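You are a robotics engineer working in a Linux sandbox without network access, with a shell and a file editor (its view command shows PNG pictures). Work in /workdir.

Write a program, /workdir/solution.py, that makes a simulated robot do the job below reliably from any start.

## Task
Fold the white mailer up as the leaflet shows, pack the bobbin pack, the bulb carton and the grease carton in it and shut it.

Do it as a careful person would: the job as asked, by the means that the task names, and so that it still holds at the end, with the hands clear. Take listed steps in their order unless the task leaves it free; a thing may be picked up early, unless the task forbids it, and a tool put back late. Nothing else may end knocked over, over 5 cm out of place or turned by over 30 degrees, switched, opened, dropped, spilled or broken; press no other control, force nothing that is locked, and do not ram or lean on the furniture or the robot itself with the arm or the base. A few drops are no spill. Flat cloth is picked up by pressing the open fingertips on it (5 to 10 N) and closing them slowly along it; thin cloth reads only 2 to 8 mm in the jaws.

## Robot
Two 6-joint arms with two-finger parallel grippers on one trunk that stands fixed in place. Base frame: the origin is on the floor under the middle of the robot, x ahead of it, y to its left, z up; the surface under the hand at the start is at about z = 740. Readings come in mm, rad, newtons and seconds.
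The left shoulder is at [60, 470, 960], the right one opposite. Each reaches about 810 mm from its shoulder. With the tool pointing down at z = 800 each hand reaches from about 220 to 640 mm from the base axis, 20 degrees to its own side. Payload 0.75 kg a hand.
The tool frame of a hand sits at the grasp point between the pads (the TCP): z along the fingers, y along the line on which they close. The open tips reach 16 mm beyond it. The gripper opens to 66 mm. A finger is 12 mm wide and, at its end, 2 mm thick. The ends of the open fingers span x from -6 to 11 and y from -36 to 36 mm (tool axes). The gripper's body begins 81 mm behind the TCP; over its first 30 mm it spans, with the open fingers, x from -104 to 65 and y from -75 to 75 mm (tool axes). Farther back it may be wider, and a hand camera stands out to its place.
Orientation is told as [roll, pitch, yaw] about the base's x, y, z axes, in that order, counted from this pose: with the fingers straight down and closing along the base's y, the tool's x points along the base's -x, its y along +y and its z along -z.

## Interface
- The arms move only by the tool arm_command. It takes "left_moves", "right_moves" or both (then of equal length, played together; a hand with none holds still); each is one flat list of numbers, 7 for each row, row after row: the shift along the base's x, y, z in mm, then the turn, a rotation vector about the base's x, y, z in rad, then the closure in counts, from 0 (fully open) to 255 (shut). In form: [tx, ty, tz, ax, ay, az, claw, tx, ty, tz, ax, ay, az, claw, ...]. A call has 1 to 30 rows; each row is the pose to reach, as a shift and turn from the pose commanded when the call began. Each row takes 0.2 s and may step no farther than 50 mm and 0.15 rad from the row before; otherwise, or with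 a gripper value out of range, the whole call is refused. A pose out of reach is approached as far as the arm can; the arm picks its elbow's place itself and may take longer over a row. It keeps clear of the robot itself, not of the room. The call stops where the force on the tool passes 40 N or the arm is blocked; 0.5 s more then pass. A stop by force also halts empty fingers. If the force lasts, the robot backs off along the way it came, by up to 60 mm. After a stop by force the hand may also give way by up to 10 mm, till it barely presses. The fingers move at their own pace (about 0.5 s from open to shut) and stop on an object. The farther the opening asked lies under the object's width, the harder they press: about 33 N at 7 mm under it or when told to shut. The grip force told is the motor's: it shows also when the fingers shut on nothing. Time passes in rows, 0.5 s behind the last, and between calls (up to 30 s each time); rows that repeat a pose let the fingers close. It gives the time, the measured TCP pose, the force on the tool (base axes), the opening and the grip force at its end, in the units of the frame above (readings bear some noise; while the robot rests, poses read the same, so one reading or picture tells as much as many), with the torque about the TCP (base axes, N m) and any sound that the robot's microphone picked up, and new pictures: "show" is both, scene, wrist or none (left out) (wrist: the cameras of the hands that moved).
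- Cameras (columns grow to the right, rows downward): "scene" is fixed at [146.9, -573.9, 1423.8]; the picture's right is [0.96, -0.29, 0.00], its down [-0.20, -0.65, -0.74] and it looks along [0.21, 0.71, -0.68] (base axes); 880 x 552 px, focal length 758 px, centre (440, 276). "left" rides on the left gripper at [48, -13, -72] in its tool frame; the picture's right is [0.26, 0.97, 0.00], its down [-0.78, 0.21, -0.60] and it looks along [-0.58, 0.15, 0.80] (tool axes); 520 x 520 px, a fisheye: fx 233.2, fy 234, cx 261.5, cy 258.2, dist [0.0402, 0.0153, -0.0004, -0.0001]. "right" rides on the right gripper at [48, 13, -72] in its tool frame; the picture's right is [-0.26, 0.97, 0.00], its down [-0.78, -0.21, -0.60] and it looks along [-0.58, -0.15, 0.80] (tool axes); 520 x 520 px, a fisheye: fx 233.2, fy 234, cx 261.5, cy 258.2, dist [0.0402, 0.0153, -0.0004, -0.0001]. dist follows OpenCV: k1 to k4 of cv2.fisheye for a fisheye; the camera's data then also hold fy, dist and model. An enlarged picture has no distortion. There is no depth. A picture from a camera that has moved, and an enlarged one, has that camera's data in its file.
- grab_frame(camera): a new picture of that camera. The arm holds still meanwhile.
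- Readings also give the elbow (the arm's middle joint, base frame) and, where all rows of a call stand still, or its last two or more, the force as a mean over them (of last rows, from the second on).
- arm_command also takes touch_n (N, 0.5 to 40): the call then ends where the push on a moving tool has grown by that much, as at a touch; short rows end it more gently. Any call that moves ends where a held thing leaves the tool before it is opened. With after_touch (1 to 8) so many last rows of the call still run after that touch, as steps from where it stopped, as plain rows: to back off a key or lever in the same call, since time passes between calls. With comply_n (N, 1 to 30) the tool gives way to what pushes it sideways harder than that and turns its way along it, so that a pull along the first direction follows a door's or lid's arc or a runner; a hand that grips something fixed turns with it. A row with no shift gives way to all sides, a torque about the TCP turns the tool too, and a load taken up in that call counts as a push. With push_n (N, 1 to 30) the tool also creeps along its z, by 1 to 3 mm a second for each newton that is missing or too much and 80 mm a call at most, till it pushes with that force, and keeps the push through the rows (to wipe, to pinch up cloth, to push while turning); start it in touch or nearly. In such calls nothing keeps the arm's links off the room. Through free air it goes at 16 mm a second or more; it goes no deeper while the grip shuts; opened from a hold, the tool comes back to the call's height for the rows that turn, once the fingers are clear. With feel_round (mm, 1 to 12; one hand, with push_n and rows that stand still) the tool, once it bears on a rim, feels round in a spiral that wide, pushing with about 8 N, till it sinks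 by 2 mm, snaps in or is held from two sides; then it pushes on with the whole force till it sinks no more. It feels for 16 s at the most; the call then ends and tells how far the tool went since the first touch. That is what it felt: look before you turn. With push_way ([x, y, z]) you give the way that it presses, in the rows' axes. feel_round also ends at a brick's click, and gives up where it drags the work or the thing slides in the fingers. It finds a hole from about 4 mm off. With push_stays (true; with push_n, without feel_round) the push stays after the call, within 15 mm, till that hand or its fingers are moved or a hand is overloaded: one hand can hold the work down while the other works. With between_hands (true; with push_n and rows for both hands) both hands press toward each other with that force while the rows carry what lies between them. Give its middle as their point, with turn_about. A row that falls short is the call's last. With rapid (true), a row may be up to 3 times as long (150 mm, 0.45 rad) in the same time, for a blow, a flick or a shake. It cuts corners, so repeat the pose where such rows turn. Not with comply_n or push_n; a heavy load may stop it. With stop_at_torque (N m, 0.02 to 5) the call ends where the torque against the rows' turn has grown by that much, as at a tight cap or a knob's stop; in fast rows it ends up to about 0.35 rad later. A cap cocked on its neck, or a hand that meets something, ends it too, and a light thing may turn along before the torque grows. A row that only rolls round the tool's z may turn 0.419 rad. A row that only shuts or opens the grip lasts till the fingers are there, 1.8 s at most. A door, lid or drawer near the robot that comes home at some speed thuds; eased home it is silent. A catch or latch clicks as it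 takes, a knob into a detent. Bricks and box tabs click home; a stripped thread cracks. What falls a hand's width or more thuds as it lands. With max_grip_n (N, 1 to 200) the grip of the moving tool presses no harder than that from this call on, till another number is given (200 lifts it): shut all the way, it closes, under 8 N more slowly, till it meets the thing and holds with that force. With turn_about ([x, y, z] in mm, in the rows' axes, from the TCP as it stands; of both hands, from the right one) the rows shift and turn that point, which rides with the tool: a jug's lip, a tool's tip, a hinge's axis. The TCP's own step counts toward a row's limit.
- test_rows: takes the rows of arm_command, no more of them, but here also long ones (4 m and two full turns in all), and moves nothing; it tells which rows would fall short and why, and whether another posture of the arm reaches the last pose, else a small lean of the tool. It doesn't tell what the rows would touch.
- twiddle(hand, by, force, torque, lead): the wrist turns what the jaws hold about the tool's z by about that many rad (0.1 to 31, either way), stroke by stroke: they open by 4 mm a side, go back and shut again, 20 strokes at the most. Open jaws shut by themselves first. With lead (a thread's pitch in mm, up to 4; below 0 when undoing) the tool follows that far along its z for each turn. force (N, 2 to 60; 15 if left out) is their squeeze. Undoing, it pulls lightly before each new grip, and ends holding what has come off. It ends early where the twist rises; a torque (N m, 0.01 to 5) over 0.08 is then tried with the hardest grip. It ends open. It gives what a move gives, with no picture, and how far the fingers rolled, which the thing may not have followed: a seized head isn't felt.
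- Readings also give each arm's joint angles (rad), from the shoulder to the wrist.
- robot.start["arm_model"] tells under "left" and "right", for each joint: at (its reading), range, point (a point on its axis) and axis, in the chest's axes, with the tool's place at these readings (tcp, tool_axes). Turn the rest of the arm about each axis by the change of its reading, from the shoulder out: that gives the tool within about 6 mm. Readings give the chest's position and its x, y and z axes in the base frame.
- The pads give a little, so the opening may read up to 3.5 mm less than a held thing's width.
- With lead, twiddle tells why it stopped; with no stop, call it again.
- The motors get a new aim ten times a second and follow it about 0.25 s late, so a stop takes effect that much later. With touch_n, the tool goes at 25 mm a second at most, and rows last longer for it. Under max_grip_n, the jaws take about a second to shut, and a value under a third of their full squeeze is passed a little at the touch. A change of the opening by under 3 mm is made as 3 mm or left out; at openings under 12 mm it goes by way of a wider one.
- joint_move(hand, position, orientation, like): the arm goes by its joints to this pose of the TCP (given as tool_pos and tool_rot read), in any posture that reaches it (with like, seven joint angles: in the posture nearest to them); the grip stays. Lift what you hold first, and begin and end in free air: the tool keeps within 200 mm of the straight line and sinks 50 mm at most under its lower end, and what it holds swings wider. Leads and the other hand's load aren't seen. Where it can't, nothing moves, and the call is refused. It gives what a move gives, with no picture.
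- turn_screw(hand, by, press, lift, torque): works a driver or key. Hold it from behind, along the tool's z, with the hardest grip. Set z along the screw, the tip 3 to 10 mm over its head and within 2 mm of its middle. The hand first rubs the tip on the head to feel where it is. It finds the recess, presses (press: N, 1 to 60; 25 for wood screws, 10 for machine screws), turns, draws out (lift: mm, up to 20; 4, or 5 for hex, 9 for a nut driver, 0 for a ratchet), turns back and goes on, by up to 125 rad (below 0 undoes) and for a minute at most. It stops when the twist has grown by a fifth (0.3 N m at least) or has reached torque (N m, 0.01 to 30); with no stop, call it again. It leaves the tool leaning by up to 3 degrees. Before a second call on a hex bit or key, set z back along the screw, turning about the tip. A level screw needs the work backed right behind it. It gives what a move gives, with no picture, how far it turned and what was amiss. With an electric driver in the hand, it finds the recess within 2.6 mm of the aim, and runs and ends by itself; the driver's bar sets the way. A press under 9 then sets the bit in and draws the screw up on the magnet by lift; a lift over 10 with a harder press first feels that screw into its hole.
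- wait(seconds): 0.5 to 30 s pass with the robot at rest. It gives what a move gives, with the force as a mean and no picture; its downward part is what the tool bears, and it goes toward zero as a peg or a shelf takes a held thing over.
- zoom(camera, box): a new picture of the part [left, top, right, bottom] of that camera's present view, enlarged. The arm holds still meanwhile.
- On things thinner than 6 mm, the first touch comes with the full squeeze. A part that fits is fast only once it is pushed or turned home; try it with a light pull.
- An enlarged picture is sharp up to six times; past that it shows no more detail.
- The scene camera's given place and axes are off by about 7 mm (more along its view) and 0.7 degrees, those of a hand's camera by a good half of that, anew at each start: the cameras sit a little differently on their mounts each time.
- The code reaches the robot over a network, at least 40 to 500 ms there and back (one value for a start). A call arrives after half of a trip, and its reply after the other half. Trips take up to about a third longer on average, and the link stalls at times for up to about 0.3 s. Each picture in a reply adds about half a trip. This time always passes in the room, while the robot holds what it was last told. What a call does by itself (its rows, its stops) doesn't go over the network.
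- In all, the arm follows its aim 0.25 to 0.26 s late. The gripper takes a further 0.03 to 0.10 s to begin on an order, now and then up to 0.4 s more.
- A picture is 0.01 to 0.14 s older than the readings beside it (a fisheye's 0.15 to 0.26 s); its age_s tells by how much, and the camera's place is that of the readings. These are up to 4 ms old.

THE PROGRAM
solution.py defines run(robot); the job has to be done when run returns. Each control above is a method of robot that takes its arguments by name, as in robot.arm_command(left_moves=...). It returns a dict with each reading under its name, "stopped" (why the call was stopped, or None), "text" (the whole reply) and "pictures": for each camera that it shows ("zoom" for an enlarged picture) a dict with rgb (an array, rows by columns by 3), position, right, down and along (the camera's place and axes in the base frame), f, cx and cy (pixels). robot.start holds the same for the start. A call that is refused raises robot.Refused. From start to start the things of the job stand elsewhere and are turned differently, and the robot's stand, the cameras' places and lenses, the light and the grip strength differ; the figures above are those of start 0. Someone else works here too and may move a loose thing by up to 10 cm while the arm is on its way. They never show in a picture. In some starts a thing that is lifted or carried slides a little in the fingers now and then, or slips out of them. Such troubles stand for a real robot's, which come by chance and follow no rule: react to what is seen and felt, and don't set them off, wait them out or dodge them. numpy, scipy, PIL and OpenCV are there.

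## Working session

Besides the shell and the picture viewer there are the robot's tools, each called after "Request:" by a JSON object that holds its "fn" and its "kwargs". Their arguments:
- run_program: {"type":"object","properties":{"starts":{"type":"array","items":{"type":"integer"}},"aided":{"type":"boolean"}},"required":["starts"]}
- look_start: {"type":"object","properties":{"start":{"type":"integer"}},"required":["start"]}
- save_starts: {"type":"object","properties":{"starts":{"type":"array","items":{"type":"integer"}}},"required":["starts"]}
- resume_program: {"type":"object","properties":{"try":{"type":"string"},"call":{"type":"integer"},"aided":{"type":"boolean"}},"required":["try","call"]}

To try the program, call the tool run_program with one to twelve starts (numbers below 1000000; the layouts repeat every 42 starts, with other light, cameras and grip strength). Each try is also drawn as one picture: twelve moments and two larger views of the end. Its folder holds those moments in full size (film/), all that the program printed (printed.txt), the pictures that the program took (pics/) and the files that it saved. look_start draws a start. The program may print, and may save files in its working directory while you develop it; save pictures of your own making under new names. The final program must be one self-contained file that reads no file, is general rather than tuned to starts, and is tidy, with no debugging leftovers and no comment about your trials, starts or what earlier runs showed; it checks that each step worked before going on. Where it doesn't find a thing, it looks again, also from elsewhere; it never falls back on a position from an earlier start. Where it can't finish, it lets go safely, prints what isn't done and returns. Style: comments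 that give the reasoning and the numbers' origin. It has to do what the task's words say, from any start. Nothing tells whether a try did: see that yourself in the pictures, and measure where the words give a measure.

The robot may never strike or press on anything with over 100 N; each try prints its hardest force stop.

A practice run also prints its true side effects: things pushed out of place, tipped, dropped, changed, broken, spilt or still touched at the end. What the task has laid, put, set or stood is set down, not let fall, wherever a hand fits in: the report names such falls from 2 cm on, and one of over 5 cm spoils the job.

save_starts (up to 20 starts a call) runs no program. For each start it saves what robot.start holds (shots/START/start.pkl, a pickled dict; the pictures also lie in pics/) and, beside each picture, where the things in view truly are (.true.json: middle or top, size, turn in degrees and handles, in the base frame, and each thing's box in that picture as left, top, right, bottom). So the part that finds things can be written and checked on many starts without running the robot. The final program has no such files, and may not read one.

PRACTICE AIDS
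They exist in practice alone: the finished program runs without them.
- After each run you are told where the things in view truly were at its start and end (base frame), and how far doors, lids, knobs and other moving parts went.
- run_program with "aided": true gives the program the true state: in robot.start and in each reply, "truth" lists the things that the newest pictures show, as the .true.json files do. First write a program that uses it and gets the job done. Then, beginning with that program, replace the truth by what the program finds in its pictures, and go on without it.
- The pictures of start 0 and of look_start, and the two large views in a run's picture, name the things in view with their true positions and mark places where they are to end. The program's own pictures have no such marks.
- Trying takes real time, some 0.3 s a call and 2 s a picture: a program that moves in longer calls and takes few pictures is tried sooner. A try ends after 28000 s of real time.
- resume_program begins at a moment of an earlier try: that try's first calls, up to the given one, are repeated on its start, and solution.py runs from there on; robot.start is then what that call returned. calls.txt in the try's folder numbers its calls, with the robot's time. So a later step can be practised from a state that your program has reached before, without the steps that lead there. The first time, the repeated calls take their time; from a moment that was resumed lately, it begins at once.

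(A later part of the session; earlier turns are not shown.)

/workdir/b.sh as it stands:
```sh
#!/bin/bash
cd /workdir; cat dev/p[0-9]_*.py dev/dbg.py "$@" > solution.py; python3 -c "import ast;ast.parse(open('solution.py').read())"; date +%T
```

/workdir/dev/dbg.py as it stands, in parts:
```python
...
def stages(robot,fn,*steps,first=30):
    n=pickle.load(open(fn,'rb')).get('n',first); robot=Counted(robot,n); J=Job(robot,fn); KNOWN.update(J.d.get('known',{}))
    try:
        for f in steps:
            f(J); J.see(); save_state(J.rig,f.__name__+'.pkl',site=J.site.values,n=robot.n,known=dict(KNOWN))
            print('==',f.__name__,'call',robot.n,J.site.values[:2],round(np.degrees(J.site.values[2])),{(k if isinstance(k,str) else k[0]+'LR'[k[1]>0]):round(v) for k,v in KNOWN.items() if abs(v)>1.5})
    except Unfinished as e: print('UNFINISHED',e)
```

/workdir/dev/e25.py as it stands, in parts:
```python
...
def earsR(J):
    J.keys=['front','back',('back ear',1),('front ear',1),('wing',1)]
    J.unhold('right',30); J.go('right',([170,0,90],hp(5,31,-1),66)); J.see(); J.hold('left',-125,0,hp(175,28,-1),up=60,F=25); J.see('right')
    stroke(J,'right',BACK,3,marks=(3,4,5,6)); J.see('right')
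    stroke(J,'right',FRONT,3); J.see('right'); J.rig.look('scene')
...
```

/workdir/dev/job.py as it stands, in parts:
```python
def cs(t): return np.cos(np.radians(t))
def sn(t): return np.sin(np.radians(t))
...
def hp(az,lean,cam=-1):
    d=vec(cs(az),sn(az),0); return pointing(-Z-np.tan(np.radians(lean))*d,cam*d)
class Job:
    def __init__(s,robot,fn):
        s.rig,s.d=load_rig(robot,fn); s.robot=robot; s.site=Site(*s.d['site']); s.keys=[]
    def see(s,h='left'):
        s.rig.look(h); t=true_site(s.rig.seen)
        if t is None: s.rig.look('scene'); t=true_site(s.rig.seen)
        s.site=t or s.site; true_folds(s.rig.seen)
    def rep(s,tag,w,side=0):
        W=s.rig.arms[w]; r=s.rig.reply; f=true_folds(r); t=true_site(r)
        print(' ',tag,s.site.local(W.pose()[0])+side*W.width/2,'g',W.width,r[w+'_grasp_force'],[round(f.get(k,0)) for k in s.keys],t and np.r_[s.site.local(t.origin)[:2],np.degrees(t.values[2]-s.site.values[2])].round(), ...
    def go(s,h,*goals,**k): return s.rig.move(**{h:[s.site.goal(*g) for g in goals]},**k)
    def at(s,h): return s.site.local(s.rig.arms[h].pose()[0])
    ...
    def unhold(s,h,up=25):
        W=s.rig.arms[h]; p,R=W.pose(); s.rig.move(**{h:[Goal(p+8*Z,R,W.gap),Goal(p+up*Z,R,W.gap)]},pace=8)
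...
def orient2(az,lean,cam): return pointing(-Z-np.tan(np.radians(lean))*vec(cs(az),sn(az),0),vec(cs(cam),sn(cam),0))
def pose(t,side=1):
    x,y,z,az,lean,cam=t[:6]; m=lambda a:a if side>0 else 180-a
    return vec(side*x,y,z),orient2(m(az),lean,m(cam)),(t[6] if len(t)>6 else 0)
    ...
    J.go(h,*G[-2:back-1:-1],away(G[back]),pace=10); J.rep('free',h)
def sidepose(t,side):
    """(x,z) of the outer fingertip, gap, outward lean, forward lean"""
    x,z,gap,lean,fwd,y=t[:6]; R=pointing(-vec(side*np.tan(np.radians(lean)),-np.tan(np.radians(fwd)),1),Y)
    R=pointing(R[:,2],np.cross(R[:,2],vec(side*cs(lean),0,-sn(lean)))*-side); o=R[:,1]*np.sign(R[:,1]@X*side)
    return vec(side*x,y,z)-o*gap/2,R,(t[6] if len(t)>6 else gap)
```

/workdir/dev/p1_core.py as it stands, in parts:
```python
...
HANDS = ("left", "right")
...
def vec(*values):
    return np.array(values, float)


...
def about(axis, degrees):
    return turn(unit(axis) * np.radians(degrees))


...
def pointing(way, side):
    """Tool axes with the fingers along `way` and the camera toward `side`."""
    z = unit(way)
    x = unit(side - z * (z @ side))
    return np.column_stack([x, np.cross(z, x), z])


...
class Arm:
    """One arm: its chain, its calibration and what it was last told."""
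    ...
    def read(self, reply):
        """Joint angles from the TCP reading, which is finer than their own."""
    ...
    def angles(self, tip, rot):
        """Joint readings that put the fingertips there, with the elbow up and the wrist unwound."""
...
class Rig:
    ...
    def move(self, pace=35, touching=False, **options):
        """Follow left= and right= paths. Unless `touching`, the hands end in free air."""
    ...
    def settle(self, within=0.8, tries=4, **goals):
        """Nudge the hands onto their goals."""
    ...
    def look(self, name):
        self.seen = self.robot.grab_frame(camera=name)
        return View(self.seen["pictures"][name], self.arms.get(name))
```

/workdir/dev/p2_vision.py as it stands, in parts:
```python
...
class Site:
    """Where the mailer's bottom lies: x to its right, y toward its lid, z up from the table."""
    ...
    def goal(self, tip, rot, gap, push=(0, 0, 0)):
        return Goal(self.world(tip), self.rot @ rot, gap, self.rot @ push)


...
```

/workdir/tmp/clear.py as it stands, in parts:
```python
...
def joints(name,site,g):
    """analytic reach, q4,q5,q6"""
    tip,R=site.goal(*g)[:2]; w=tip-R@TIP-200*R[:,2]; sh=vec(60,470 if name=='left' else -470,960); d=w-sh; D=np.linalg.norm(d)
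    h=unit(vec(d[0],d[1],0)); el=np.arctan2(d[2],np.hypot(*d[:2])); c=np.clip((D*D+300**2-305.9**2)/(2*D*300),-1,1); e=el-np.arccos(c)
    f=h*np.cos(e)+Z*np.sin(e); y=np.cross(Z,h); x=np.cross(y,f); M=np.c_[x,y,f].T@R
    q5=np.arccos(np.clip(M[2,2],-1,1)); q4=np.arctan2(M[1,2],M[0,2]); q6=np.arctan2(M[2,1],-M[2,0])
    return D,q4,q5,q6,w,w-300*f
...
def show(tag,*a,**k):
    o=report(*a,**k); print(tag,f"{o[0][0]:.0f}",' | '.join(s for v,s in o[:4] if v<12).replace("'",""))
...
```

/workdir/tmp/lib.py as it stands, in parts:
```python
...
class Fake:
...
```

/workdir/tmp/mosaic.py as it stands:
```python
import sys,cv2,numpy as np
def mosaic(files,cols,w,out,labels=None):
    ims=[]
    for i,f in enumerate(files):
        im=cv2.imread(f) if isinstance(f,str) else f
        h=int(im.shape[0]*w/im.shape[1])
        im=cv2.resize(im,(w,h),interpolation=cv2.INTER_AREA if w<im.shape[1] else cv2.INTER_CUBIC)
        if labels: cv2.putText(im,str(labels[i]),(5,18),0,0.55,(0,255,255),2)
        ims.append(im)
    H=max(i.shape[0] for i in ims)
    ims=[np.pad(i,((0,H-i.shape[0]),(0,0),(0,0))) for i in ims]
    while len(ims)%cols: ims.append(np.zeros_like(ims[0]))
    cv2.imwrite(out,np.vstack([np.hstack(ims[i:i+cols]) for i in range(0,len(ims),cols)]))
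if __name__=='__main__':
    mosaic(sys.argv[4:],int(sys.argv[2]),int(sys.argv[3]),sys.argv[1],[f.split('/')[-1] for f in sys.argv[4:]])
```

```bash
cd /workdir && cat dev/p2_vision.py; for f in e5 e13 e15 e21 e22 e25; do echo "#### $f"; cat dev/$f.py; done; echo; sed -n '/^def wing/,$p' runs/031_start39/solution.py
```

```text
# ---------------------------------------------------------------- seeing

TABLE = 740.0
CARD = 3.0


class View:
    """A picture together with the camera that took it."""

    def __init__(self, picture, arm=None):
        self.picture, self.arm = picture, arm
        self.rgb = picture["rgb"].astype(np.float32)
        if arm is not None:
            rot = camera_axes(picture) @ arm.lens[1].T
            q = arm.solve(picture["position"] - rot @ arm.lens[0], rot, arm.q)
            self.q, self.width = arm.q.copy() if q is None else q, arm.width

    def camera(self):
        if self.arm is None:
            return self.picture["position"], camera_axes(self.picture)
        return self.arm.camera(self.q)

    def project(self, points, camera=None):
        place, axes = self.camera() if camera is None else camera
        p, local = self.picture, (points - place) @ axes
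        if p.get("model") == "fisheye":
            radius = np.hypot(local[..., 0], local[..., 1]) + 1e-9
            angle = np.arctan2(radius, local[..., 2])
            scale = angle * np.polyval([*p["dist"][::-1], 1], angle ** 2) / radius
        else:
            scale = 1 / np.maximum(local[..., 2], 1e-3)
        return np.stack([p["cx"] + p["f"] * scale * local[..., 0],
                         p["cy"] + p.get("fy", p["f"]) * scale * local[..., 1]], -1)

    def sample(self, channel, pixels):
        return map_coordinates(self.rgb[..., channel], [pixels[..., 1], pixels[..., 0]], order=1)


RIM = [[(11, -106), (80, -106)],
       [(81, -104.2), (104.5, -102.2), (129.3, -88), (129.3, -60)],
       [(137, -51.2), (193.4, -47.6), (193.4, -40)], [(193.4, -16), (193.4, 16)],
       [(193.4, 40), (193.4, 47.6), (137, 51.2)],
       [(129.3, 60), (129.3, 88), (104.5, 102.2), (81, 104.2)],
       [(115.7, 156), (115.7, 189.4), (73, 204.2)], [(67.3, 213), (67.3, 238)], [(48, 258), (0, 258)]]
SLOTS = [[(74.3, y), (74.3, y + 22.5), (78.5, y + 22.5), (78.5, y), (74.3, y)] for y in (17, -39.5)]


def rim_points(lines, step=4):
    """Points along the right half's lines and their mirror images, with outward normals."""
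    points, normals = [], []
    for line in lines:
        for a, b in zip(np.array(line, float), np.array(line[1:], float)):
            count, way = max(1, int(np.linalg.norm(b - a) / step)), unit(b - a)
            for t in (np.arange(count) + 0.5) / count:
                x, y = a + t * (b - a)
                points += [(x, y, CARD), (-x, y, CARD)]
                normals += [(way[1], -way[0], 0), (-way[1], -way[0], 0)]
    return np.array(points), np.array(normals)


class Site:
    """Where the mailer's bottom lies: x to its right, y toward its lid, z up from the table."""

    def __init__(self, x, y, yaw):
        self.values = vec(x, y, yaw)
        self.origin, self.rot = vec(x, y, TABLE), turn(Z * yaw)

    def world(self, points):
        return np.asarray(points, float) @ self.rot.T + self.origin

    def local(self, points):
        return (points - self.origin) @ self.rot

    def goal(self, tip, rot, gap, push=(0, 0, 0)):
        return Goal(self.world(tip), self.rot @ rot, gap, self.rot @ push)


def find_edges(view, camera, points, normals, reach, holes=False):
    """Seek the step from white card to table across each point's edge."""
    pixels = view.project(points, camera)
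    along = view.project(points + 0.5 * np.cross(normals, Z), camera) - pixels
    across = np.stack([-along[:, 1], along[:, 0]], 1) / np.linalg.norm(along, axis=1)[:, None]
    across *= np.sign(((view.project(points + 0.5 * normals, camera) - pixels) * across).sum(1))[:, None]
    steps = np.arange(-reach - 3, reach + 3.01, 0.5)
    lines = pixels[:, None] + steps[None, :, None] * across[:, None]
    blue, red = view.sample(2, lines), view.sample(0, lines)
    drop, fits = np.zeros_like(blue), np.zeros(blue.shape, bool)
    drop[:, 2:-2] = blue[:, :-4] - blue[:, 4:]
    fits[:, 6:-6] = (blue[:, :-12] > 110) & ((red[:, 12:] > 70) | holes)
    best = (drop * fits * np.exp(-0.5 * (steps / reach) ** 2)).argmax(1).clip(1, len(steps) - 2)
    rows = np.arange(len(best))
    a, b, c = drop[rows, best - 1], drop[rows, best], drop[rows, best + 1]
    shift = steps[best] + 0.5 * np.clip(0.5 * (a - c) / np.minimum(a - 2 * b + c, -1e-6), -1, 1)
    found = fits[rows, best] & (b > 20)
    if view.arm is not None:
        found &= np.hypot(*(pixels - 260).T) < 255
    return found, (pixels + across * shift[:, None])[found], across[found]


def match_blank(view, site, reaches=(28, 20, 12, 8, 5, 3, 3)):
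    """Pair the flat blank's rim with edges in the picture, letting the camera give way."""
    place, axes = view.camera()
    rim, slots = rim_points(RIM), rim_points(SLOTS)
    points, normals = np.vstack([rim[0], slots[0]]), np.vstack([rim[1], slots[1]])
    holes = np.arange(len(points)) >= len(rim[0])
    change = np.zeros(6)
    for reach in reaches:
        used = ~holes | (reach <= 5)
        world = site.world(points[used])
        camera = place + change[:3], turn(change[3:]) @ axes
        found, pixels, across = find_edges(view, camera, world, normals[used] @ site.rot.T, reach, holes[used, None])

        def misses(c):
            seen = view.project(world[found], (place + c[:3], turn(c[3:]) @ axes))
            return np.r_[((seen - pixels) * across).sum(1), c[:3] / 30, c[3:] / 0.2]

        change = least_squares(misses, change, loss="cauchy", f_scale=max(reach / 4, 0.5),
                               x_scale=[1, 1, 1, 0.005, 0.005, 0.005]).x
    good = np.abs(misses(change)[:-6]) < 0.8
    if good.sum() < 70 or good.mean() < 0.7:
        return None
    return view, points[found][good], pixels[good], across[good]


def calibrate(arms, sites, matches):
    """Fit joint offsets, camera mounts and the blank's sites to all matches (site number, match)."""
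    spread = np.tile(np.r_[np.radians([2, 1.5, 1.5, 4, 4, 4]), [3] * 3, np.radians([0.4] * 3)], 2)

    def misses(v):
        out = [v[:24] / spread]
        for number, (view, points, pixels, across) in matches:
            own = v[12 * HANDS.index(view.arm.name):][:12]
            camera = view.arm.camera(view.q, own[:6], own[6:])
            seen = view.project(Site(*v[24 + 3 * number:][:3]).world(points), camera)
            out.append(((seen - pixels) * across).sum(1) * 0.7)
        return np.concatenate(out)

    first = np.concatenate([np.r_[arms[n].offsets, arms[n].mount] for n in HANDS] + [s.values for s in sites])
    fit = least_squares(misses, first, x_scale=np.r_[spread, np.tile([3, 3, 0.02], len(sites))])
    for k, name in enumerate(HANDS):
        arms[name].offsets, arms[name].mount = fit.x[12 * k:][:6], fit.x[12 * k + 6:][:6]
    return [Site(*values) for values in fit.x[24:].reshape(-1, 3)], np.sqrt(np.mean(fit.fun[24:] ** 2)) / 0.7
#### e5
def run(robot):
    rig=Rig(robot); site=true_site(robot.start); M=[]
    park={'left':(vec(300,380,950),pointing(-Z,-X),66),'right':(vec(300,-330,950),pointing(-Z,-X),66)}
    for name,s in(('left',1),('right',-1)):
        o=HANDS[1-HANDS.index(name)]; rig.move(**{o:park[o]})
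        for (dx,dy,z),lean,roll in [((0,90,120),(0,0),0),((-20,110,90),(.35,0),50),((30,110,90),(-.35,0.0),110),((0,60,80),(0,.2),60),((30,130,90),(-.2,-.3),-30),((0,120,110),(.3,-.25),-70)]:
            p=vec(site.origin[0]+dx,s*dy+site.origin[1]-(40 if s<0 else 60),TABLE+z)
            g=(p,pointing(vec(lean[0],-s*(lean[1]+(.2 if s<0 else 0)),-1),about(Z,-s*roll)@-X),66)
            rig.move(**{name:g}); v=rig.look(name); m=match_blank(v,site)
            print(name,rig.arms[name].pose()[0]-p,rig.arms[name].q,m and len(m[1]))
            if m: M.append((0,m))
    (site,),rms=calibrate(rig.arms,[site],M)
    print(site.values,np.degrees(site.values[2]),rms)
    for a in rig.arms.values(): print(np.degrees(a.offsets),a.mount[:3],np.degrees(a.mount[3:]))
    rig.move(right=(site.world([200,0,120]),pointing(-Z,-X),0))
    rig.move(left=(site.world([-40,0,80]),pointing(-Z,-X),0))
    rig.look('left');rig.look('right')
    save_state(rig,'st.pkl',site=site.values)
    pickle.dump([(m[0].arm.name,m[0].q,m[0].picture,m[1:]) for _,m in M],open('views.pkl','wb'))
#### e13
def rad(t): return vec(0,np.cos(np.radians(t)),np.sin(np.radians(t)))
def backA(J):
    J.keys=[('wing',-1),'back','lid']
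    p0=J.at('right'); J.go('right',(p0+12*Z,leaning(32,0,-X),66),pace=6); J.hold('right',45,-15,30,up=25,back=-12,gap=0); print(J.rig.arms['right'].force)
    def A(th,gap=0):
        el=np.interp(th,(0,45,80,100,112),(90,125,135,138,140)); return folded('lid',(-72.3,168,18),{'back':th}),pointing(-rad(el),rad(el+90)),gap
    for t0,t1 in ((0,40),(40,75),(75,96)):
        J.go('left',*[A(t) for t in np.linspace(t0,t1,6)],pace=12,touching=True,max_grip_n=18); J.rep(t1,'left')
    J.robot.wait(seconds=15)
    p,R,_=A(96); J.go('left',(p,R,40),(p,R,40),(p-40*R[:,2],R,40),max_grip_n=200); J.rep('free','left')
    J.go('left',([-200,20,150],leaning(-20,0,-Y),0))
    p0=J.at('right'); J.go('right',(p0+12*Z,leaning(30,-12,-X),0),pace=6)
def backB(J):
    J.keys=[('wing',-1),'back','lid',('back ear',-1)]
    J.hold('right',125,-15,30,up=25,F=25); print(J.rig.arms['right'].force); J.see()
    def B(th,off=0):
        lam=np.interp(th,(60,90,130,172),(35,30,20,15)); el=np.interp(th,(60,90,130,172),(33,40,65,80))
        b=-np.sin(np.radians(lam))*X+np.cos(np.radians(lam))*rad(el)
        return vec(np.interp(th,(80,105),(-60,10)),54,1.5)+43*rad(th)+4*rad(th-90)+off*b,pointing(-b,X)@about(Z,250),0
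    J.go('left',([-200,160,110],B(50)[1],0),B(42,70),B(42))
    for t0,t1 in ((45,80),(80,105),(105,130),(130,176)):
        J.go('left',*[B(t) for t in np.linspace(t0,t1,6)],pace=8,touching=True); J.rep(t1,'left')
    J.rig.look('scene')
    J.go('left',*[B(t) for t in np.linspace(170,85,10)],pace=15); J.go('left',(vec(-200,130,120),B(85)[1],0)); J.rep('free','left')
def run(robot): stages(robot,'/workdir/dev/wing.pkl',backA,backB)
#### e15
def backB(J):
    J.keys=[('wing',-1),'back','lid',('back ear',1)]
    J.go('right',([110,-30,40],leaning(25,0,-X),66))
    J.hold('right',128,-48,hp(8,31,1),up=40,F=28,load=-5*Y); J.see()
    T=np.array([(45,-65,52,42,238),(62,-65,47,33,240),(75,-50,38,25,255),(85,-10,30,20,260),(95,15,30,24,255),(110,15,24,40,250),(125,15,20,50,250),(160,5,18,72,265)],float)
    def B(th,off=0):
        x,lam,el,roll=[np.interp(th,T[:,0],T[:,k]) for k in (1,2,3,4)]
        b=-sn(lam)*X+cs(lam)*rad(el)
        return vec(x,54,1.5)+np.interp(th,(45,80,130,160),(45,55,55,48))*rad(th)+4*rad(th-90)+off*vec(-1,.2,.35),pointing(-b,X)@about(Z,roll),0
    J.go('left',([-200,130,110],B(45)[1],0),B(36,90),B(36))
    for t0,t1 in((40,70),(73,88),(92,110),(113,135),(138,152)):
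        J.go('left',*[B(t) for t in np.linspace(t0,t1,6)],pace=8,touching=True); J.rep(t1,'left')
    J.robot.wait(seconds=15); J.rep('held','left')
    J.go('left',*[B(t) for t in np.linspace(145,85,10)],pace=15); J.go('left',B(80,60),(vec(-200,130,120),B(85)[1],0)); J.rep('free','left')

def dragB(J):
    J.unhold('right',15); J.go('left',([-200,0,150],leaning(-15,-10,X),66))
    J.drag('right',122,-10,hp(8,31,1),vec(388,105,-np.pi/2),up=20)
def front(J):
    J.keys=['front',('front ear',1),('outer',1),('inner',1)]
    J.hold('right',105,-2,hp(5,31,-1),up=30,F=28,load=7*Y); J.go('left',([10,-80,110],leaning(0,-9,X),66)); J.see()
    o=vec(24,-54,0); G,side=J.lift('left',o,-Y,52,X,top=50,F=4.5)
    def S(d,z,lean):
        R=leaning(-(lean-9)*2,-lean,X); side=R[:,1]*np.sign(R[:,1]@-Y); return o-d*Y+z*Z-side*15,R,30
    P=[(45,7,9),(35,22,9),(25,30,9),(13,36,10),(1,41,11),(-12,41,12),(-22,37,13),(-30,30,14),(-36,20,14)]
    J.go('left',*[S(*p) for p in P[:5]],pace=6,touching=True); J.rep('90','left',side)
    J.go('left',*[S(*p) for p in P[3:0:-1]],pace=10,touching=True)
    J.unhold('right',15); J.hold('right',147,0,hp(5,30,-1),up=15,F=28,load=4*Y); J.see()
    J.go('left',*[S(*p) for p in P[2:5]],pace=6,touching=True); J.rep('90','left',side)
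    J.go('left',*[S(*p) for p in P[5:]],pace=6,touching=True); J.rep('end','left',side); J.robot.wait(seconds=15); J.rep('held','left',side)
    J.go('left',*[S(d,z+3,l) for d,z,l in P[:2:-1]],S(22,75,10),pace=10); J.rep('free','left',side)
def run(robot): stages(robot,'/workdir/dev/backA.pkl',backB,dragB,front)
#### e21
def front(J):
    J.keys=['front',('front ear',1),('outer',1),'back']
    J.unhold('right',40); J.go('right',([190,0,70],hp(5,30,-1),66)); J.see()
    o=vec(35,-54,0); J.nip('left',vec(24,-54,0),-Y,52,X)
    if true_folds(J.rig.reply)['front']<10: raise Unfinished('no lift')
    J.see(); J.hold('right',128,2,hp(5,31,-1),up=30,F=28,load=4*Y); J.see()
    def S(d,z,lean):
        R=leaning(-(lean-9)*2,-lean,X); side=R[:,1]*np.sign(R[:,1]@-Y); return o-d*Y+z*Z-side*15,R,30
    side=-Y; P=[(48,6,9),(37,19,9),(25,30,9),(13,36,10),(1,41,11),(-12,41,12),(-22,37,13),(-30,30,14),(-36,20,14)]
    J.go('left',S(62,35,9),S(62,8,9))
    for a,b in((0,3),(3,5),(5,7),(7,9)): J.go('left',*[S(*p) for p in P[a:b]],pace=6,touching=True); J.rep(b,'left',side)
    J.robot.wait(seconds=15); J.rep('held','left',side)
    J.go('left',*[S(d,z+3,l) for d,z,l in P[:2:-1]],S(22,75,10),pace=10); J.rep('free','left',side)
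def run(robot): stages(robot,'/workdir/dev/prefront.pkl',front)
#### e22
def orient(az,lean,roll): return hp(az,lean,-1)@about(Z,roll)
def stroke(J,h,T,back,hold=8,marks=(),off=60):
    G=[(vec(*t[:3]),orient(*t[3:6]),t[6] if len(t)>6 else 0) for t in T]
    away=lambda g:(g[0]-off*g[1][:,2],g[1],g[2])
    p=J.at(h); a=away(G[0]); J.go(h,([*p[:2],max(p[2],90)],J.site.rot.T@J.rig.arms[h].pose()[1],G[0][2]),([*a[0][:2],max(a[0][2],90)],a[1],a[2]),a,G[0])
    k=1
    for m in (*marks,len(G)): J.go(h,*G[k:m],pace=6,touching=True); J.rep(m,h); k=m
    J.robot.wait(seconds=hold)
    J.go(h,*G[-2:back-1:-1],away(G[back]),pace=10); J.rep('free',h)
def earsL(J):
    J.keys=['front','back',('back ear',-1),('front ear',-1)]
    J.go('left',([-20,-70,110],leaning(0,-9,X),0),([-150,-30,110],leaning(-10,0,X),0))
    stroke(J,'left',[(-114,86,10,180,40,150),(-116,73,10,180,40,150),(-117,49,14,195,40,150),(-103,29,18,195,40,150),(-83,21,20,195,50,120),(-68,23,20,195,50,120),(-54,31,19,205,50,120)],3,marks=())
    J.see()
    stroke(J,'left',[(-114,-82,11,200,40,75),(-114,-68,11,200,40,75),(-112,-43,13,200,40,75),(-101,-28,15,200,40,75),(-85,-21,17,195,40,75),(-70,-22,17,195,40,75),(-55,-30,17,195,40,75)],3,marks=(3,4,5,6))
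def earsR(J):
    J.keys=['front','back',('back ear',1),('front ear',1)]
    J.unhold('right',30); J.go('right',([170,0,90],hp(5,31,-1),66)); J.see(); J.hold('left',-122,0,hp(180,20,-1),up=60,F=25); J.see()
    stroke(J,'right',[(116,85,10,15,40,60),(116,71,10,15,40,60),(116,47,15,0,40,60),(105,30,19,-15,30,0),(91,21,21,-60,20,-120),(71,22,21,-90,20,-150),(52,33,19,-75,30,-120)],3,marks=(3,4,5,6))
    J.see()
    stroke(J,'right',[(106,-55,13,300,10,90,30),(106,-46,13,300,10,90,30),(100,-30,16,315,10,90,30),(85,-19,18,330,10,90,30),(68,-18,19,345,10,90,30),(54,-23,19,360,10,90,30),(40,-31,19,390,20,120,30)],3,marks=(3,4,5,6))
def run(robot): stages(robot,'/workdir/dev/front.pkl',earsL,earsR)
#### e25
BACK=[(119,84,11,13,38,-20),(121,67,12,13,38,-20),(120,46,14,6,38,-16),(106,26,19,-1,40,-12),(86,19,21,-7,44,-16),(66,22,21,-11,50,-24),(52,30,19,-14,54,-30)]
FRONT=[(106,-53,13,-60,8,30,30),(106,-46,13,-60,8,30,30),(100,-30,16,-45,8,45,30),(85,-19,18,-30,9,60,30),(68,-18,19,-15,10,75,30),(54,-23,19,0,12,88,30),(39,-31,19,20,16,92,30)]
def earsR(J):
    J.keys=['front','back',('back ear',1),('front ear',1),('wing',1)]
    J.unhold('right',30); J.go('right',([170,0,90],hp(5,31,-1),66)); J.see(); J.hold('left',-125,0,hp(175,28,-1),up=60,F=25); J.see('right')
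    stroke(J,'right',BACK,3,marks=(3,4,5,6)); J.see('right')
    stroke(J,'right',FRONT,3); J.see('right'); J.rig.look('scene')
def run(robot): stages(robot,'/workdir/dev/earsL.pkl',earsR)

def wing(J):
    J.keys=[('wing',-1),'back','lid']; J.see()
    J.go('right',([120,50,100],leaning(20,0,-X),66)); J.go('left',([-150,60,100],leaning(0,0,-Y),60))
    J.hold('right',50,120,32); J.see()
    G,side=J.lift('left',vec(-72.3,165,0),-X,43.4,-Y,top=50)
    J.go('left',*[G(42,a,40,dz=-d) for a,d in ((25,13),(35,13),(45,13),(60,14),(75,17),(90,22))],pace=6,touching=True); J.rep('90',"left",side)
    J.see(); R=leaning(0,0,-Y); p=vec(-72.3,168,18)
    J.go('left',(p,R,20),(p,R,0),(p,R,0),pace=6,touching=True); J.rep('pinch','left')
def backA(J):
    J.keys=[('wing',-1),'back','lid']
    p0=J.at('right'); J.go('right',(p0+12*Z,leaning(32,0,-X),66),pace=6); J.hold('right',162,0,25,up=25)
    def A(th,gap=0):
        el=np.interp(th,(0,45,80,100,112),(90,115,128,136,140)); return folded('lid',(-72.3,168,18),{'back':th}),pointing(-rad(el),rad(el+90)),gap
    for t0,t1 in ((0,40),(40,80),(80,112)):
        J.go('left',*[A(t) for t in np.linspace(t0,t1,6)],pace=12,touching=True,max_grip_n=10); J.rep(t1,'left')
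    J.robot.wait(seconds=10)
    p,R,_=A(112); J.go('left',(p,R,30),(p,R,30),(p-40*R[:,2],R,30),max_grip_n=200); J.rep('free','left')
    J.go('left',([-200,20,150],leaning(-20,0,-Y),0))
def backB(J):
    J.keys=[('wing',-1),'back','lid',('back ear',-1)]
    def B(th,off=0):
        lam=np.interp(th,(60,90,130,172),(35,30,25,20)); el=np.interp(th,(60,90,130,172),(33,45,65,80))
        b=-np.sin(np.radians(lam))*X+np.cos(np.radians(lam))*rad(el)
        return vec(-60,54,1.5)+43*rad(th)+4*rad(th-90)+off*b,pointing(-b,X)@about(Z,250),0
    J.go('left',([-200,160,110],B(50)[1],0),B(45,70),B(45))
    for t0,t1 in ((50,90),(90,130),(130,176)):
        J.go('left',*[B(t) for t in np.linspace(t0,t1,6)],pace=8,touching=True); J.rep(t1,'left')
    J.rig.look('scene')
    J.go('left',*[B(t) for t in np.linspace(170,70,10)],B(70,70),pace=15); J.rep('free','left')
def run(robot): stages(robot,'/workdir/dev/st39.pkl',wing,backA,backB)
```

```bash
cd /workdir && ls runs/055_start39 runs/055_start39/film; ls runs | tail -5
```

```text
runs/055_start39:
calls.txt
earsR.pkl
film
film.png
pics
printed.txt
solution.py

runs/055_start39/film:
00_377s.png
01_377s.png
02_400s.png
03_400s.png
04_424s.png
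05_424s.png
06_448s.png
07_448s.png
08_448s.png
09_448s.png
10_449s.png
11_449s.png
051_start39
052_start39
053_start39
054_start39
055_start39
```

View /workdir/runs/055_start39/film.png

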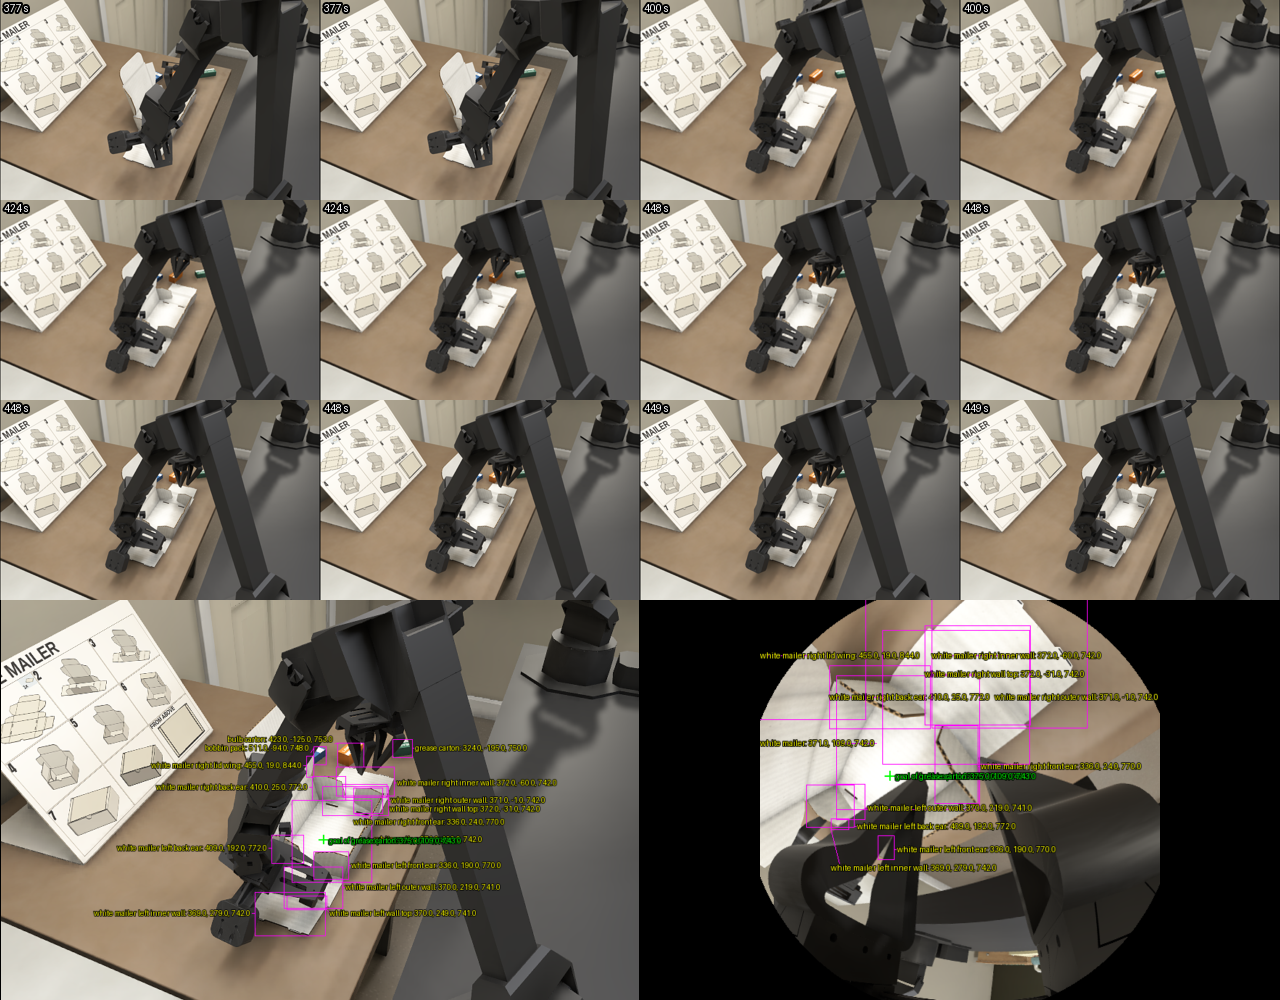

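```bash
cd /workdir && ls runs/055_start39/pics start0/pics; ls pics | head
```

```text
runs/055_start39/pics:
189_left.json
189_left.png
192_left.json
192_left.png
197_right.json
197_right.png
209_right.json
209_right.png
215_right.json
215_right.png
216_scene.json
216_scene.png
217_left.json
217_left.png

start0/pics:
000_left.json
000_left.png
000_right.json
000_right.png
000_scene.json
000_scene.png
```

```bash
cd /workdir && python3 - <<'E'
s=open('dev/job.py').read()
s=s[:s.index('def sidepose')]+'''def sidepose(t,side):
    """(x,z) of the outer fingertip, gap, outward lean, forward lean"""
    x,z,gap,lean,fwd,y=t[:6]; R=about(X,-fwd)@about(Y,side*lean)@pointing(-Z,-Y); o=R[:,1]*np.sign(R[:,1]@X*side)
    return vec(side*x,y,z)-o*gap/2,R,(t[6] if len(t)>6 else gap)
'''
open('dev/job.py','w').write(s)
E
cd tmp && cat > s19.py <<'E'
from opt import *
exec(open('/workdir/dev/job.py').read().split('class Job')[0]); s=open('/workdir/dev/job.py').read(); exec(s[s.index('def sidepose'):])
T=[(198,24,0,38,8,-10),(187,24,0,38,8,-10),(172,27,0,38,8,-10),(140,62,0,38,8,-10),(112,64,16,36,4,-10),(106,47,44,35,0,-10),(88,42,45,33,-4,-8),(87,36,42,17,-14,-4),(87,28,36,6,-18,0),(86,20,12,0,-18,0)]
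FO=[(0,0),(0,0),(18,14),(40,32),(55,50),(62,60),(90,74),(90,112),(90,138),(90,178)]
site=Site(371,109,-np.pi/2)
print(Arm('left',Fake(39).start).limits.tolist())
for side in(1,-1):
    h=HANDS[side>0]; o=HANDS[side<0]; hold=(vec(-side*25,-55,30),orient2(90+90*side,31,90-90*side),3)
    for i,(t,(a,b)) in enumerate(zip(T,FO)):
        f={'front':88,'back':78,('wing',-1):51,('outer',side):a,('top',side):b/2,('inner',side):b/2}
        for s_ in(-1,1): f['front ear',s_]=f['back ear',s_]=82 if a<70 or s_!=side else 90
        if side<0: f['outer',1]=f['top',1]=f['inner',1]=90
        g=sidepose(t,side); show(f'{h} {i} {np.round(joints(h,site,g)[:4],1)}',h,site,g,f,other=hold,skip=[(k,side) for k in('outer','top','inner')],cartons=side>0)
    show(f'hold {np.round(joints(o,site,hold)[:4],1)}',o,site,hold,f,skip=['front'])
E
python3 s19.py
```

```text
[[-3.05433, 3.05433], [-1.81514, 1.22173], [0.03491, 3.10669], [-3.05433, 3.05433], [-1.8326, 2.19911], [-3.05433, 3.05433]]
right 0 [411.3   1.1   0.7  -0.2] 3 rail-table:13
right 1 [418.1   1.1   0.7  -0.2] 3 rail-table:13
right 2 [427.3   1.1   0.7  -0.1] 6 rail-table:16
right 3 [447.9   1.    0.7   0.1] 17 
right 4 [469.4   0.8   0.6   0.3] 14 
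right 5 [476.5   0.7   0.6   0.3] 10 q5:0.57
right 6 [489.1   0.6   0.5   0.5] 8 q5:0.53 | d405@110-(wing, 1):23
right 7 [518.2  -0.1   0.7   1.1] -3 d405@110-flap:10 | other:38 | d405@110-lid:24 | f-@15-(front ear, 1):12
right 8 [546.2  -0.3   0.9   1.2] -11 other:17 | d405@110-flap:11 | d405@110-lid:17 | f-@15-(front ear, 1):8
right 9 [556.6  -0.3   1.1   1.3] -12 other:17 | d405@110-flap:8 | d405@110-lid:9 | d405@110-(wing, 1):14
hold [339.4  -1.2   0.4  -1.2] 2 q5:0.44 | rail@110-(wing, -1):19 | f-@51-(front ear, -1):12
left 0 [329.5  -1.    0.8   0.7] 26 
left 1 [330.7  -1.    0.8   0.7] 26 
left 2 [332.7  -1.    0.8   0.6] 25 
left 3 [338.8  -1.    0.8   0.5] 26 
left 4 [341.7  -1.    0.7   0.4] 20 
left 5 [338.4  -1.1   0.6   0.4] 13 
left 6 [340.2  -1.1   0.5   0.4] 7 q5:0.51 | d405@110-(wing, -1):24
left 7 [346.8  -0.2   0.3  -0.5] -7 q5:0.29 | d405@110-flap:10 | other:38 | d405@110-(wing, -1):21
left 8 [365.2   0.4   0.4  -1.2] -11 other:17 | d405@110-flap:11 | q5:0.41 | d405@110-(wing, -1):17
left 9 [373.8   0.5   0.5  -1.3] -12 other:17 | d405@110-flap:8 | d405@110-lid:9 | d405@110-(wing, -1):10
hold [509.8   0.5   0.6   2.2] 1 f+@51-(top, 1):7 | f+@51-(inner, 1):7 | f+@57-(outer, 1):12 | f+@51-(front ear, 1):12
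```

```bash
cd /workdir && python3 - <<'E'
s=open('dev/job.py').read()
s=s[:s.index('def sidepose')]+'''def sidepose(t,side):
    """(x,y,z) of the inner fingertip, gap, outward lean, lean to the lid, camera azimuth"""
    x,y,z,gap,lean,fwd,cam=t[:7]; R=pointing(-vec(side*np.tan(np.radians(lean)),np.tan(np.radians(fwd)),1),vec(side*cs(cam),sn(cam),0)); o=R[:,1]*np.sign(R[:,1]@X*side)
    return vec(side*x,y,z)+o*gap/2,R,(t[7] if len(t)>7 else gap)
'''
open('dev/job.py','w').write(s)
E
cd tmp && cat > s19.py <<'E'
from opt import *
exec(open('/workdir/dev/job.py').read().split('class Job')[0]); s=open('/workdir/dev/job.py').read(); exec(s[s.index('def sidepose'):])
FO=[(0,0),(0,0),(18,14),(40,32),(55,50),(65,75),(70,100),(90,95),(90,115),(90,140),(90,178)]
for c0 in (40,140):
  T=[(200,-20,12,0,38,0,c0),(186,-20,12,0,38,0,c0),(172,-20,25,0,38,0,c0),(140,-20,60,0,35,0,c0),(110,-20,72,58,22,-3,90+(c0-90)*.4),(82,-20,70,58,15,-5,90),(66,-20,60,58,14,-5,90),(44,-20,53,45,13,-5,90),(46,-20,42,42,10,-5,90),(53,-20,28,34,4,-5,90),(74,-20,20,12,0,-5,90)]
  for side,site in((1,Site(371,109,-np.pi/2)),(-1,Site(385,50,np.radians(-80)))):
    h=HANDS[side>0]; o=HANDS[side<0]; hold=(vec(-side*36,-57,36),pointing(-vec(-side*.6,-.09,1),side*X),3)
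    for i,(t,(a,b)) in enumerate(zip(T,FO)):
        if c0>90 and i>4: continue
        f={'front':85,'back':78,('wing',-1):51,('outer',side):a,('top',side):b/2,('inner',side):b/2}
        for s_ in(-1,1): f['front ear',s_]=f['back ear',s_]=82 if a<70 or s_!=side else 90
        if side<0: f['outer',1]=f['top',1]=f['inner',1]=90
        g=sidepose(t,side); show(f'{h} {i} {np.round(joints(h,site,g)[:4],1)}',h,site,g,f,other=hold,skip=[(k,side) for k in('outer','top','inner')],cartons=side>0)
    if c0<90: show(f'hold {np.round(joints(o,site,hold)[:4],1)}',o,site,hold,f,skip=['front'])
E
python3 s19.py
```

```text
right 0 [382.4   1.4   0.5  -2.9] -4 q6:-2.91 | rail-table:9 | q5:0.50
right 1 [391.6   1.4   0.5  -2.9] -1 rail-table:9 | q6:-2.86 | q5:0.49
right 2 [400.1   1.3   0.5  -2.7] 5 q5:0.49 | q6:-2.74
right 3 [429.1   0.9   0.5  -2.3] 7 q5:0.52
right 4 [454.2   0.3   0.6  -2.1] 13 
right 5 [496.5   0.1   0.8  -2.2] 24 
right 6 [512.1   0.1   0.8  -2.2] 15 
right 7 [538.9   0.    0.9  -2.1] -0 other:40 | f+@15-(front ear, 1):12
right 8 [547.3   0.    1.   -2.1] -4 other:32 | f+@15-(front ear, 1):10
right 9 [563.4  -0.    1.1  -2. ] -7 other:26 | f+@15-(front ear, 1):8 | reach:563
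right 10 [567.5  -0.1   1.2  -2. ] -6 other:29 | f-@33-(front ear, 1):7 | reach:568 | f-@42-front:14
hold [318.5  -1.3   0.4  -1.1] -3 q5:0.35 | f-@39-(front ear, -1):10
left 0 [267.   -1.7   0.6  -2.8] 2 q6:-2.82 | q5:0.56
left 1 [274.6  -1.7   0.5  -2.8] 0 q6:-2.85 | q5:0.54
left 2 [281.2  -1.7   0.5  -3. ] -7 q6:-2.97 | q5:0.52
left 3 [306.9  -1.3   0.5   2.8] 3 q5:0.45 | q6:2.80
left 4 [329.7  -0.5   0.4   2.4] 0 q5:0.40
left 5 [371.3  -0.2   0.5   2.3] 7 q5:0.52
left 6 [386.4  -0.1   0.5   2.2] 2 eye@88-(wing, -1):13 | q5:0.54
left 7 [413.   -0.1   0.6   2.1] -0 other:40 | eye@88-(wing, -1):10 | f-@15-(front ear, -1):12 | q5:0.59
left 8 [421.2  -0.    0.6   2.1] -4 other:32 | eye@88-(wing, -1):8 | f-@15-(front ear, -1):10
left 9 [437.3   0.1   0.7   2. ] -7 other:26 | eye@88-(wing, -1):7 | f-@15-(front ear, -1):8
left 10 [441.4   0.1   0.8   2. ] -6 other:29 | eye@88-(wing, -1):5 | f+@33-(front ear, -1):7 | f+@42-front:14
hold [455.7   0.7   0.5   1.7] 1 f+@39-(top, 1):6 | f+@39-(inner, 1):6 | f+@45-(outer, 1):10 | f+@39-(front ear, 1):10
right 0 [381.    1.4   0.5   1.8] -7 rail-table:3 | q5:0.50
right 1 [390.1   1.4   0.5   1.9] -7 rail-table:3 | q5:0.49
right 2 [398.5   1.3   0.5   2. ] 5 q5:0.49 | rail-table:16
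right 3 [427.1   0.9   0.5   2.5] 7 q5:0.52
right 4 [464.2   0.3   0.6  -2.8] 3 q6:-2.79
left 0 [266.   -1.7   0.6  -1.3] 7 d405-slab:21 | q5:0.56
left 1 [273.5  -1.7   0.5  -1.3] 9 q5:0.55 | d405-slab:24
left 2 [279.9  -1.7   0.5  -1.4] 7 q5:0.52
left 3 [305.1  -1.3   0.5  -1.9] 3 q5:0.45
left 4 [340.3  -0.5   0.4   3.1] -13 q6:3.07 | q5:0.43
```

```bash
cd /workdir && cat > dev/e26.py <<'E'
def handle(side,gap=0,push=(0,0,0),roll=0,up=0,off=0):
    p=vec(-side*36,-58,36); R=pointing(-vec(-side*.58,-.04,1),side*X); p=p-off*R[:,2]
    c=vec(-side*83,0,0); T=about(Y,-side*roll)
    return c+T@(p-c)+up*Z,T@R,gap,vec(*push)
def grab(J,side):
    o=HANDS[side<0]; p=J.at(o); a=handle(side,30,off=45)
    J.go(o,([*p[:2],max(p[2],100)],J.site.rot.T@J.rig.arms[o].pose()[1],30),([*a[0][:2],100],a[1],30),a,max_grip_n=200)
    J.go(o,handle(side,30),pace=10); J.rig.settle(**{o:J.site.goal(*handle(side,30))})
    J.go(o,handle(side),handle(side),handle(side),touching=True); J.rep('pinch',o)
SIDE=[(208,-15,30,0,46,6,0),(175,-15,38,0,46,6,0),(152,-15,52,0,42,6,10),(135,-18,64,0,33,4,35),(110,-20,72,58,22,0,70),(82,-20,70,58,15,-3,90),(66,-20,60,58,14,-3,90),(44,-20,53,45,13,-3,90),(46,-20,42,42,10,-3,90),(53,-20,28,34,4,-3,90),(74,-20,20,12,0,-3,90)]
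def sidewall(J,side):
    w=HANDS[side>0]; o=HANDS[side<0]; J.keys=['front','back',('outer',side),('top',side),('inner',side)]
    G=[sidepose(t,side) for t in SIDE]; p=J.at(w)
    J.go(w,([*p[:2],110],J.site.rot.T@J.rig.arms[w].pose()[1],0),([side*235,-15,110],G[0][1],0),([side*225,-15,40],G[0][1],0))
    J.go(o,handle(side,up=8),handle(side,up=12,roll=12),pace=8,touching=True); J.rig.look(w); print(angles(J.rig.seen))
    J.go(w,G[0]); J.go(w,G[1],pace=5,touching=True); J.rep(1,w)
    J.rig.move(**{w:[J.site.goal(*G[2])]*2,o:[J.site.goal(*handle(side,up=2)),J.site.goal(*handle(side,push=-12*Z))]},pace=5,touching=True); J.rep(2,w)
    for k in range(3,len(G)): J.go(w,G[k],pace=6,touching=True); J.rep(k,w,-side*X)
    J.rig.look(w); g=G[-1]
    for gap in (6,0): J.go(w,(g[0],g[1],gap),(g[0],g[1],gap),touching=True); J.rep('sq',w); print(J.rig.reply['text'][-300:])
    J.go(w,(g[0],g[1],30),(g[0],g[1],30),(g[0]+60*Z,g[1],30),pace=10); J.rep('free',w)
def sideR(J):
    J.unhold('left',30); J.go('right',([150,0,110],hp(5,31,1),0)); grab(J,1); sidewall(J,1); J.rig.look('scene')
def run(robot): stages(robot,'/workdir/dev/earsR.pkl',sideR)
E
./b.sh dev/job.py dev/e26.py
```

```text
02:14:28
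```

Request:
{"fn": "resume_program", "kwargs": {"try": "055_start39", "call": 168, "aided": true}}

```text
start 39: the program ran to its end; ended at 495 s after 28 calls; force stops 0; side effects: parcel front is still touched; parcel right inner is still touched; picture: runs/056_start39/film.png
truly, at the start (base frame, mm): white mailer middle [320.0, 115.0, 741.0], turned -90.0 degrees; bobbin pack middle [511.0, -94.0, 748.0], turned -104.0 degrees; white mailer inside top [324.0, 115.0, 743.0], turned -90.0 degrees; bulb carton middle [423.0, -125.0, 753.0], turned 169.0 degrees; grease carton middle [324.0, -195.0, 750.0], turned -52.0 degrees; white mailer left back ear middle [399.0, 219.0, 741.0], turned to 0.0 degrees (shut 90.0, open 0.0); white mailer back wall middle [400.0, 115.0, 741.0], turned to -0.0 degrees (shut 90.0, open 0.0); white mailer left outer wall middle [319.0, 225.0, 741.0], turned to -0.0 degrees (shut 90.0, open 0.0); white mailer left lid wing middle [480.0, 207.0, 741.0], turned to 0.0 degrees (shut 90.0, open 0.0); white mailer left wall top middle [319.0, 255.0, 741.0], turned to 0.0 degrees (shut 90.0, open 0.0); white mailer lid middle [479.0, 115.0, 741.0], turned to -0.0 degrees (shut 90.0, open 0.0); white mailer left inner wall middle [319.0, 284.0, 741.0], turned to 0.0 degrees (shut 90.0, open 0.0); white mailer left front ear middle [240.0, 218.0, 741.0], turned to -0.0 degrees (shut 90.0, open 0.0); white mailer front wall middle [239.0, 115.0, 741.0], turned to -0.0 degrees (shut 90.0, open 0.0); white mailer right back ear middle [399.0, 12.0, 741.0], turned to 0.0 degrees (shut 90.0, open 0.0); white mailer right lid wing middle [480.0, 24.0, 741.0], turned to 0.0 degrees (shut 90.0, open 0.0)
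truly, at the end (base frame, mm): white mailer middle [367.0, 106.0, 742.0], turned -92.0 degrees; bobbin pack middle [511.0, -94.0, 748.0], turned -104.0 degrees; white mailer inside top [371.0, 106.0, 743.0], turned -92.0 degrees; bulb carton middle [423.0, -125.0, 753.0], turned 169.0 degrees; grease carton middle [324.0, -195.0, 750.0], turned -52.0 degrees; white mailer right inner wall middle [364.0, 21.0, 804.0], turned to 63.5 degrees (shut 90.0, open 0.0); white mailer left front ear middle [337.0, 189.0, 768.0], turned to 86.5 degrees (shut 90.0, open 0.0); white mailer front wall middle [311.0, 108.0, 768.0], turned to 86.7 degrees (shut 90.0, open 0.0); white mailer right wall top middle [364.0, -4.0, 791.0], turned to 34.4 degrees (shut 90.0, open 0.0); white mailer right front ear middle [332.0, 25.0, 768.0], turned to 85.2 degrees (shut 90.0, open 0.0); white mailer right outer wall middle [364.0, 10.0, 765.0], turned to 59.4 degrees (shut 90.0, open 0.0); white mailer right back ear middle [405.0, 21.0, 773.0], turned to 78.4 degrees (shut 90.0, open 0.0); white mailer left outer wall middle [370.0, 216.0, 742.0], turned to 0.9 degrees (shut 90.0, open 0.0); white mailer left back ear middle [409.0, 188.0, 773.0], turned to 82.7 degrees (shut 90.0, open 0.0); white mailer right lid wing middle [453.0, 13.0, 842.0], turned to 0.1 degrees (shut 90.0, open 0.0); white mailer left wall top middle [370.0, 246.0, 742.0], turned to 1.2 degrees (shut 90.0, open 0.0)
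truly, parts that move: white mailer left back ear turns from 90 (shut) to 0 (open) degrees: 0 at the start, 0 to 82.9 on the way, 82.7 at the end; white mailer back wall turns from 90 (shut) to 0 (open) degrees: -0 at the start, -0 to 73.7 on the way, 70.9 at the end; white mailer left outer wall turns from 90 (shut) to 0 (open) degrees: -0 at the start, -0.1 to 6.3 on the way, 0.9 at the end; white mailer left lid wing turns from 90 (shut) to 0 (open) degrees: 0 at the start, 0 to 51.3 on the way, 51.2 at the end; white mailer left wall top turns from 90 (shut) to 0 (open) degrees: 0 at the start, 0 to 3 on the way, 1.2 at the end; white mailer lid turns from 90 (shut) to 0 (open) degrees: -0 at the start, -0 to 0.3 on the way, 0.1 at the end; white mailer left inner wall turns from 90 (shut) to 0 (open) degrees: 0 at the start, 0 to 2.5 on the way, 1.3 at the end; white mailer left front ear turns from 90 (shut) to 0 (open) degrees: -0 at the start, -0 to 86.7 on the way, 86.5 at the end
  pinch [-36.7 -57.6  36. ] g 2.6 33.4 [] [-0. -1.  0.] 
[[370.0, 108.0, 769.0] -90 t13] Bac=73 Fro=83 LBacEar=83 LFroEar=87 LInn=2 LLidWin=51 LOut=6 LTop=3 RFroEar=78
  1 [175.6 -15.   37.7] g 0.0 24.2 [83, 73, 0, 1, 0] [-0. -1. -1.] 
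  2 [154.6 -13.2  48.8] g 0.0 24.4 [87, 73, 35, 1, 8] [-0. -2.  0.] 
  3 [137.4 -14.7  61.6] g 0.0 24.4 [87, 73, 51, 1, 8] [-0. -2.  0.] 
  4 [109.3 -24.5  61. ] g 58.2 0.0 [90, 72, 70, 1, 7] [-0. -2.  0.] 
  5 [ 83.9 -16.6  63.2] g 58.2 0.0 [91, 70, 87, 1, 5] [-0. -2. -1.] 
  6 [ 69.7 -12.9  56.3] g 57.9 0.1 [87, 70, 91, 1, 8] [-0. -2. -1.] 
  7 [47.8 -9.7 54.1] g 44.2 0.1 [87, 70, 91, 1, 23] [-0. -2.  0.] 
  8 [46.9 -9.7 48.6] g 41.3 0.0 [87, 70, 91, 1, 48] [-0. -2.  0.] 
  9 [ 48.4 -13.4  36.5] g 34.6 1.3 [87, 70, 89, 1, 88] [-0. -2.  0.] 
  10 [ 57.1 -13.6  35.8] g 23.7 30.8 [87, 70, 89, 1, 108] [-0. -2.  0.] 
  sq [ 69.1 -13.6  35.8] g 23.0 29.5 [87, 71, 89, 32, 110] [-0. -2.  0.] 
right_grasp_force: 29.5
right_joint angles: [1.084, 1.002, 0.0, 0.846, -0.12, 1.234, -2.066]
right_elbow: [193.3, -218.3, 1072.1]
right joints allow a turn about the tool's z of: [5.061, -0.873]
chest position: [-0.1, 0.0, 960.0]
chest axes: [[1.0, 0.0, 0.0001], [0.0, 1.0, 0.0], [-0.0001, 0.0, 1.0]]
  sq [ 69.2 -13.7  35.8] g 23.0 30.1 [87, 71, 89, 32, 111] [-0. -2.  0.] 
right_grasp_force: 30.1
right_joint angles: [1.084, 1.002, 0.0, 0.846, -0.12, 1.234, -2.066]
right_elbow: [193.0, -217.9, 1070.8]
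right joints allow a turn about the tool's z of: [5.061, -0.873]
chest position: [-0.1, 0.0, 960.0]
chest axes: [[1.0, 0.0, 0.0001], [0.0, 1.0, 0.0], [-0.0001, 0.0, 1.0]]
  free [ 79.2 -24.2  74.7] g 30.1 0.1 [87, 71, 59, 34, 64] [ 3. -4. -2.] 
== sideR call 196 [367. 106.] -92 {'front': 87, 'back': 71, 'front earL': 86, 'back earL': 83, 'back earR': 78, 'outerR': 59, 'topR': 34, 'innerR': 64, 'wingL': 51, 'front earR': 85}
```

```bash
cd /workdir && ls runs/056_start39/pics && python3 tmp/mosaic.py tmp/m.png 2 640 runs/056_start39/pics/*.png
```

```text
218_left.json
218_left.png
229_right.json
229_right.png
242_right.json
242_right.png
246_scene.json
246_scene.png
247_left.json
247_left.png
```

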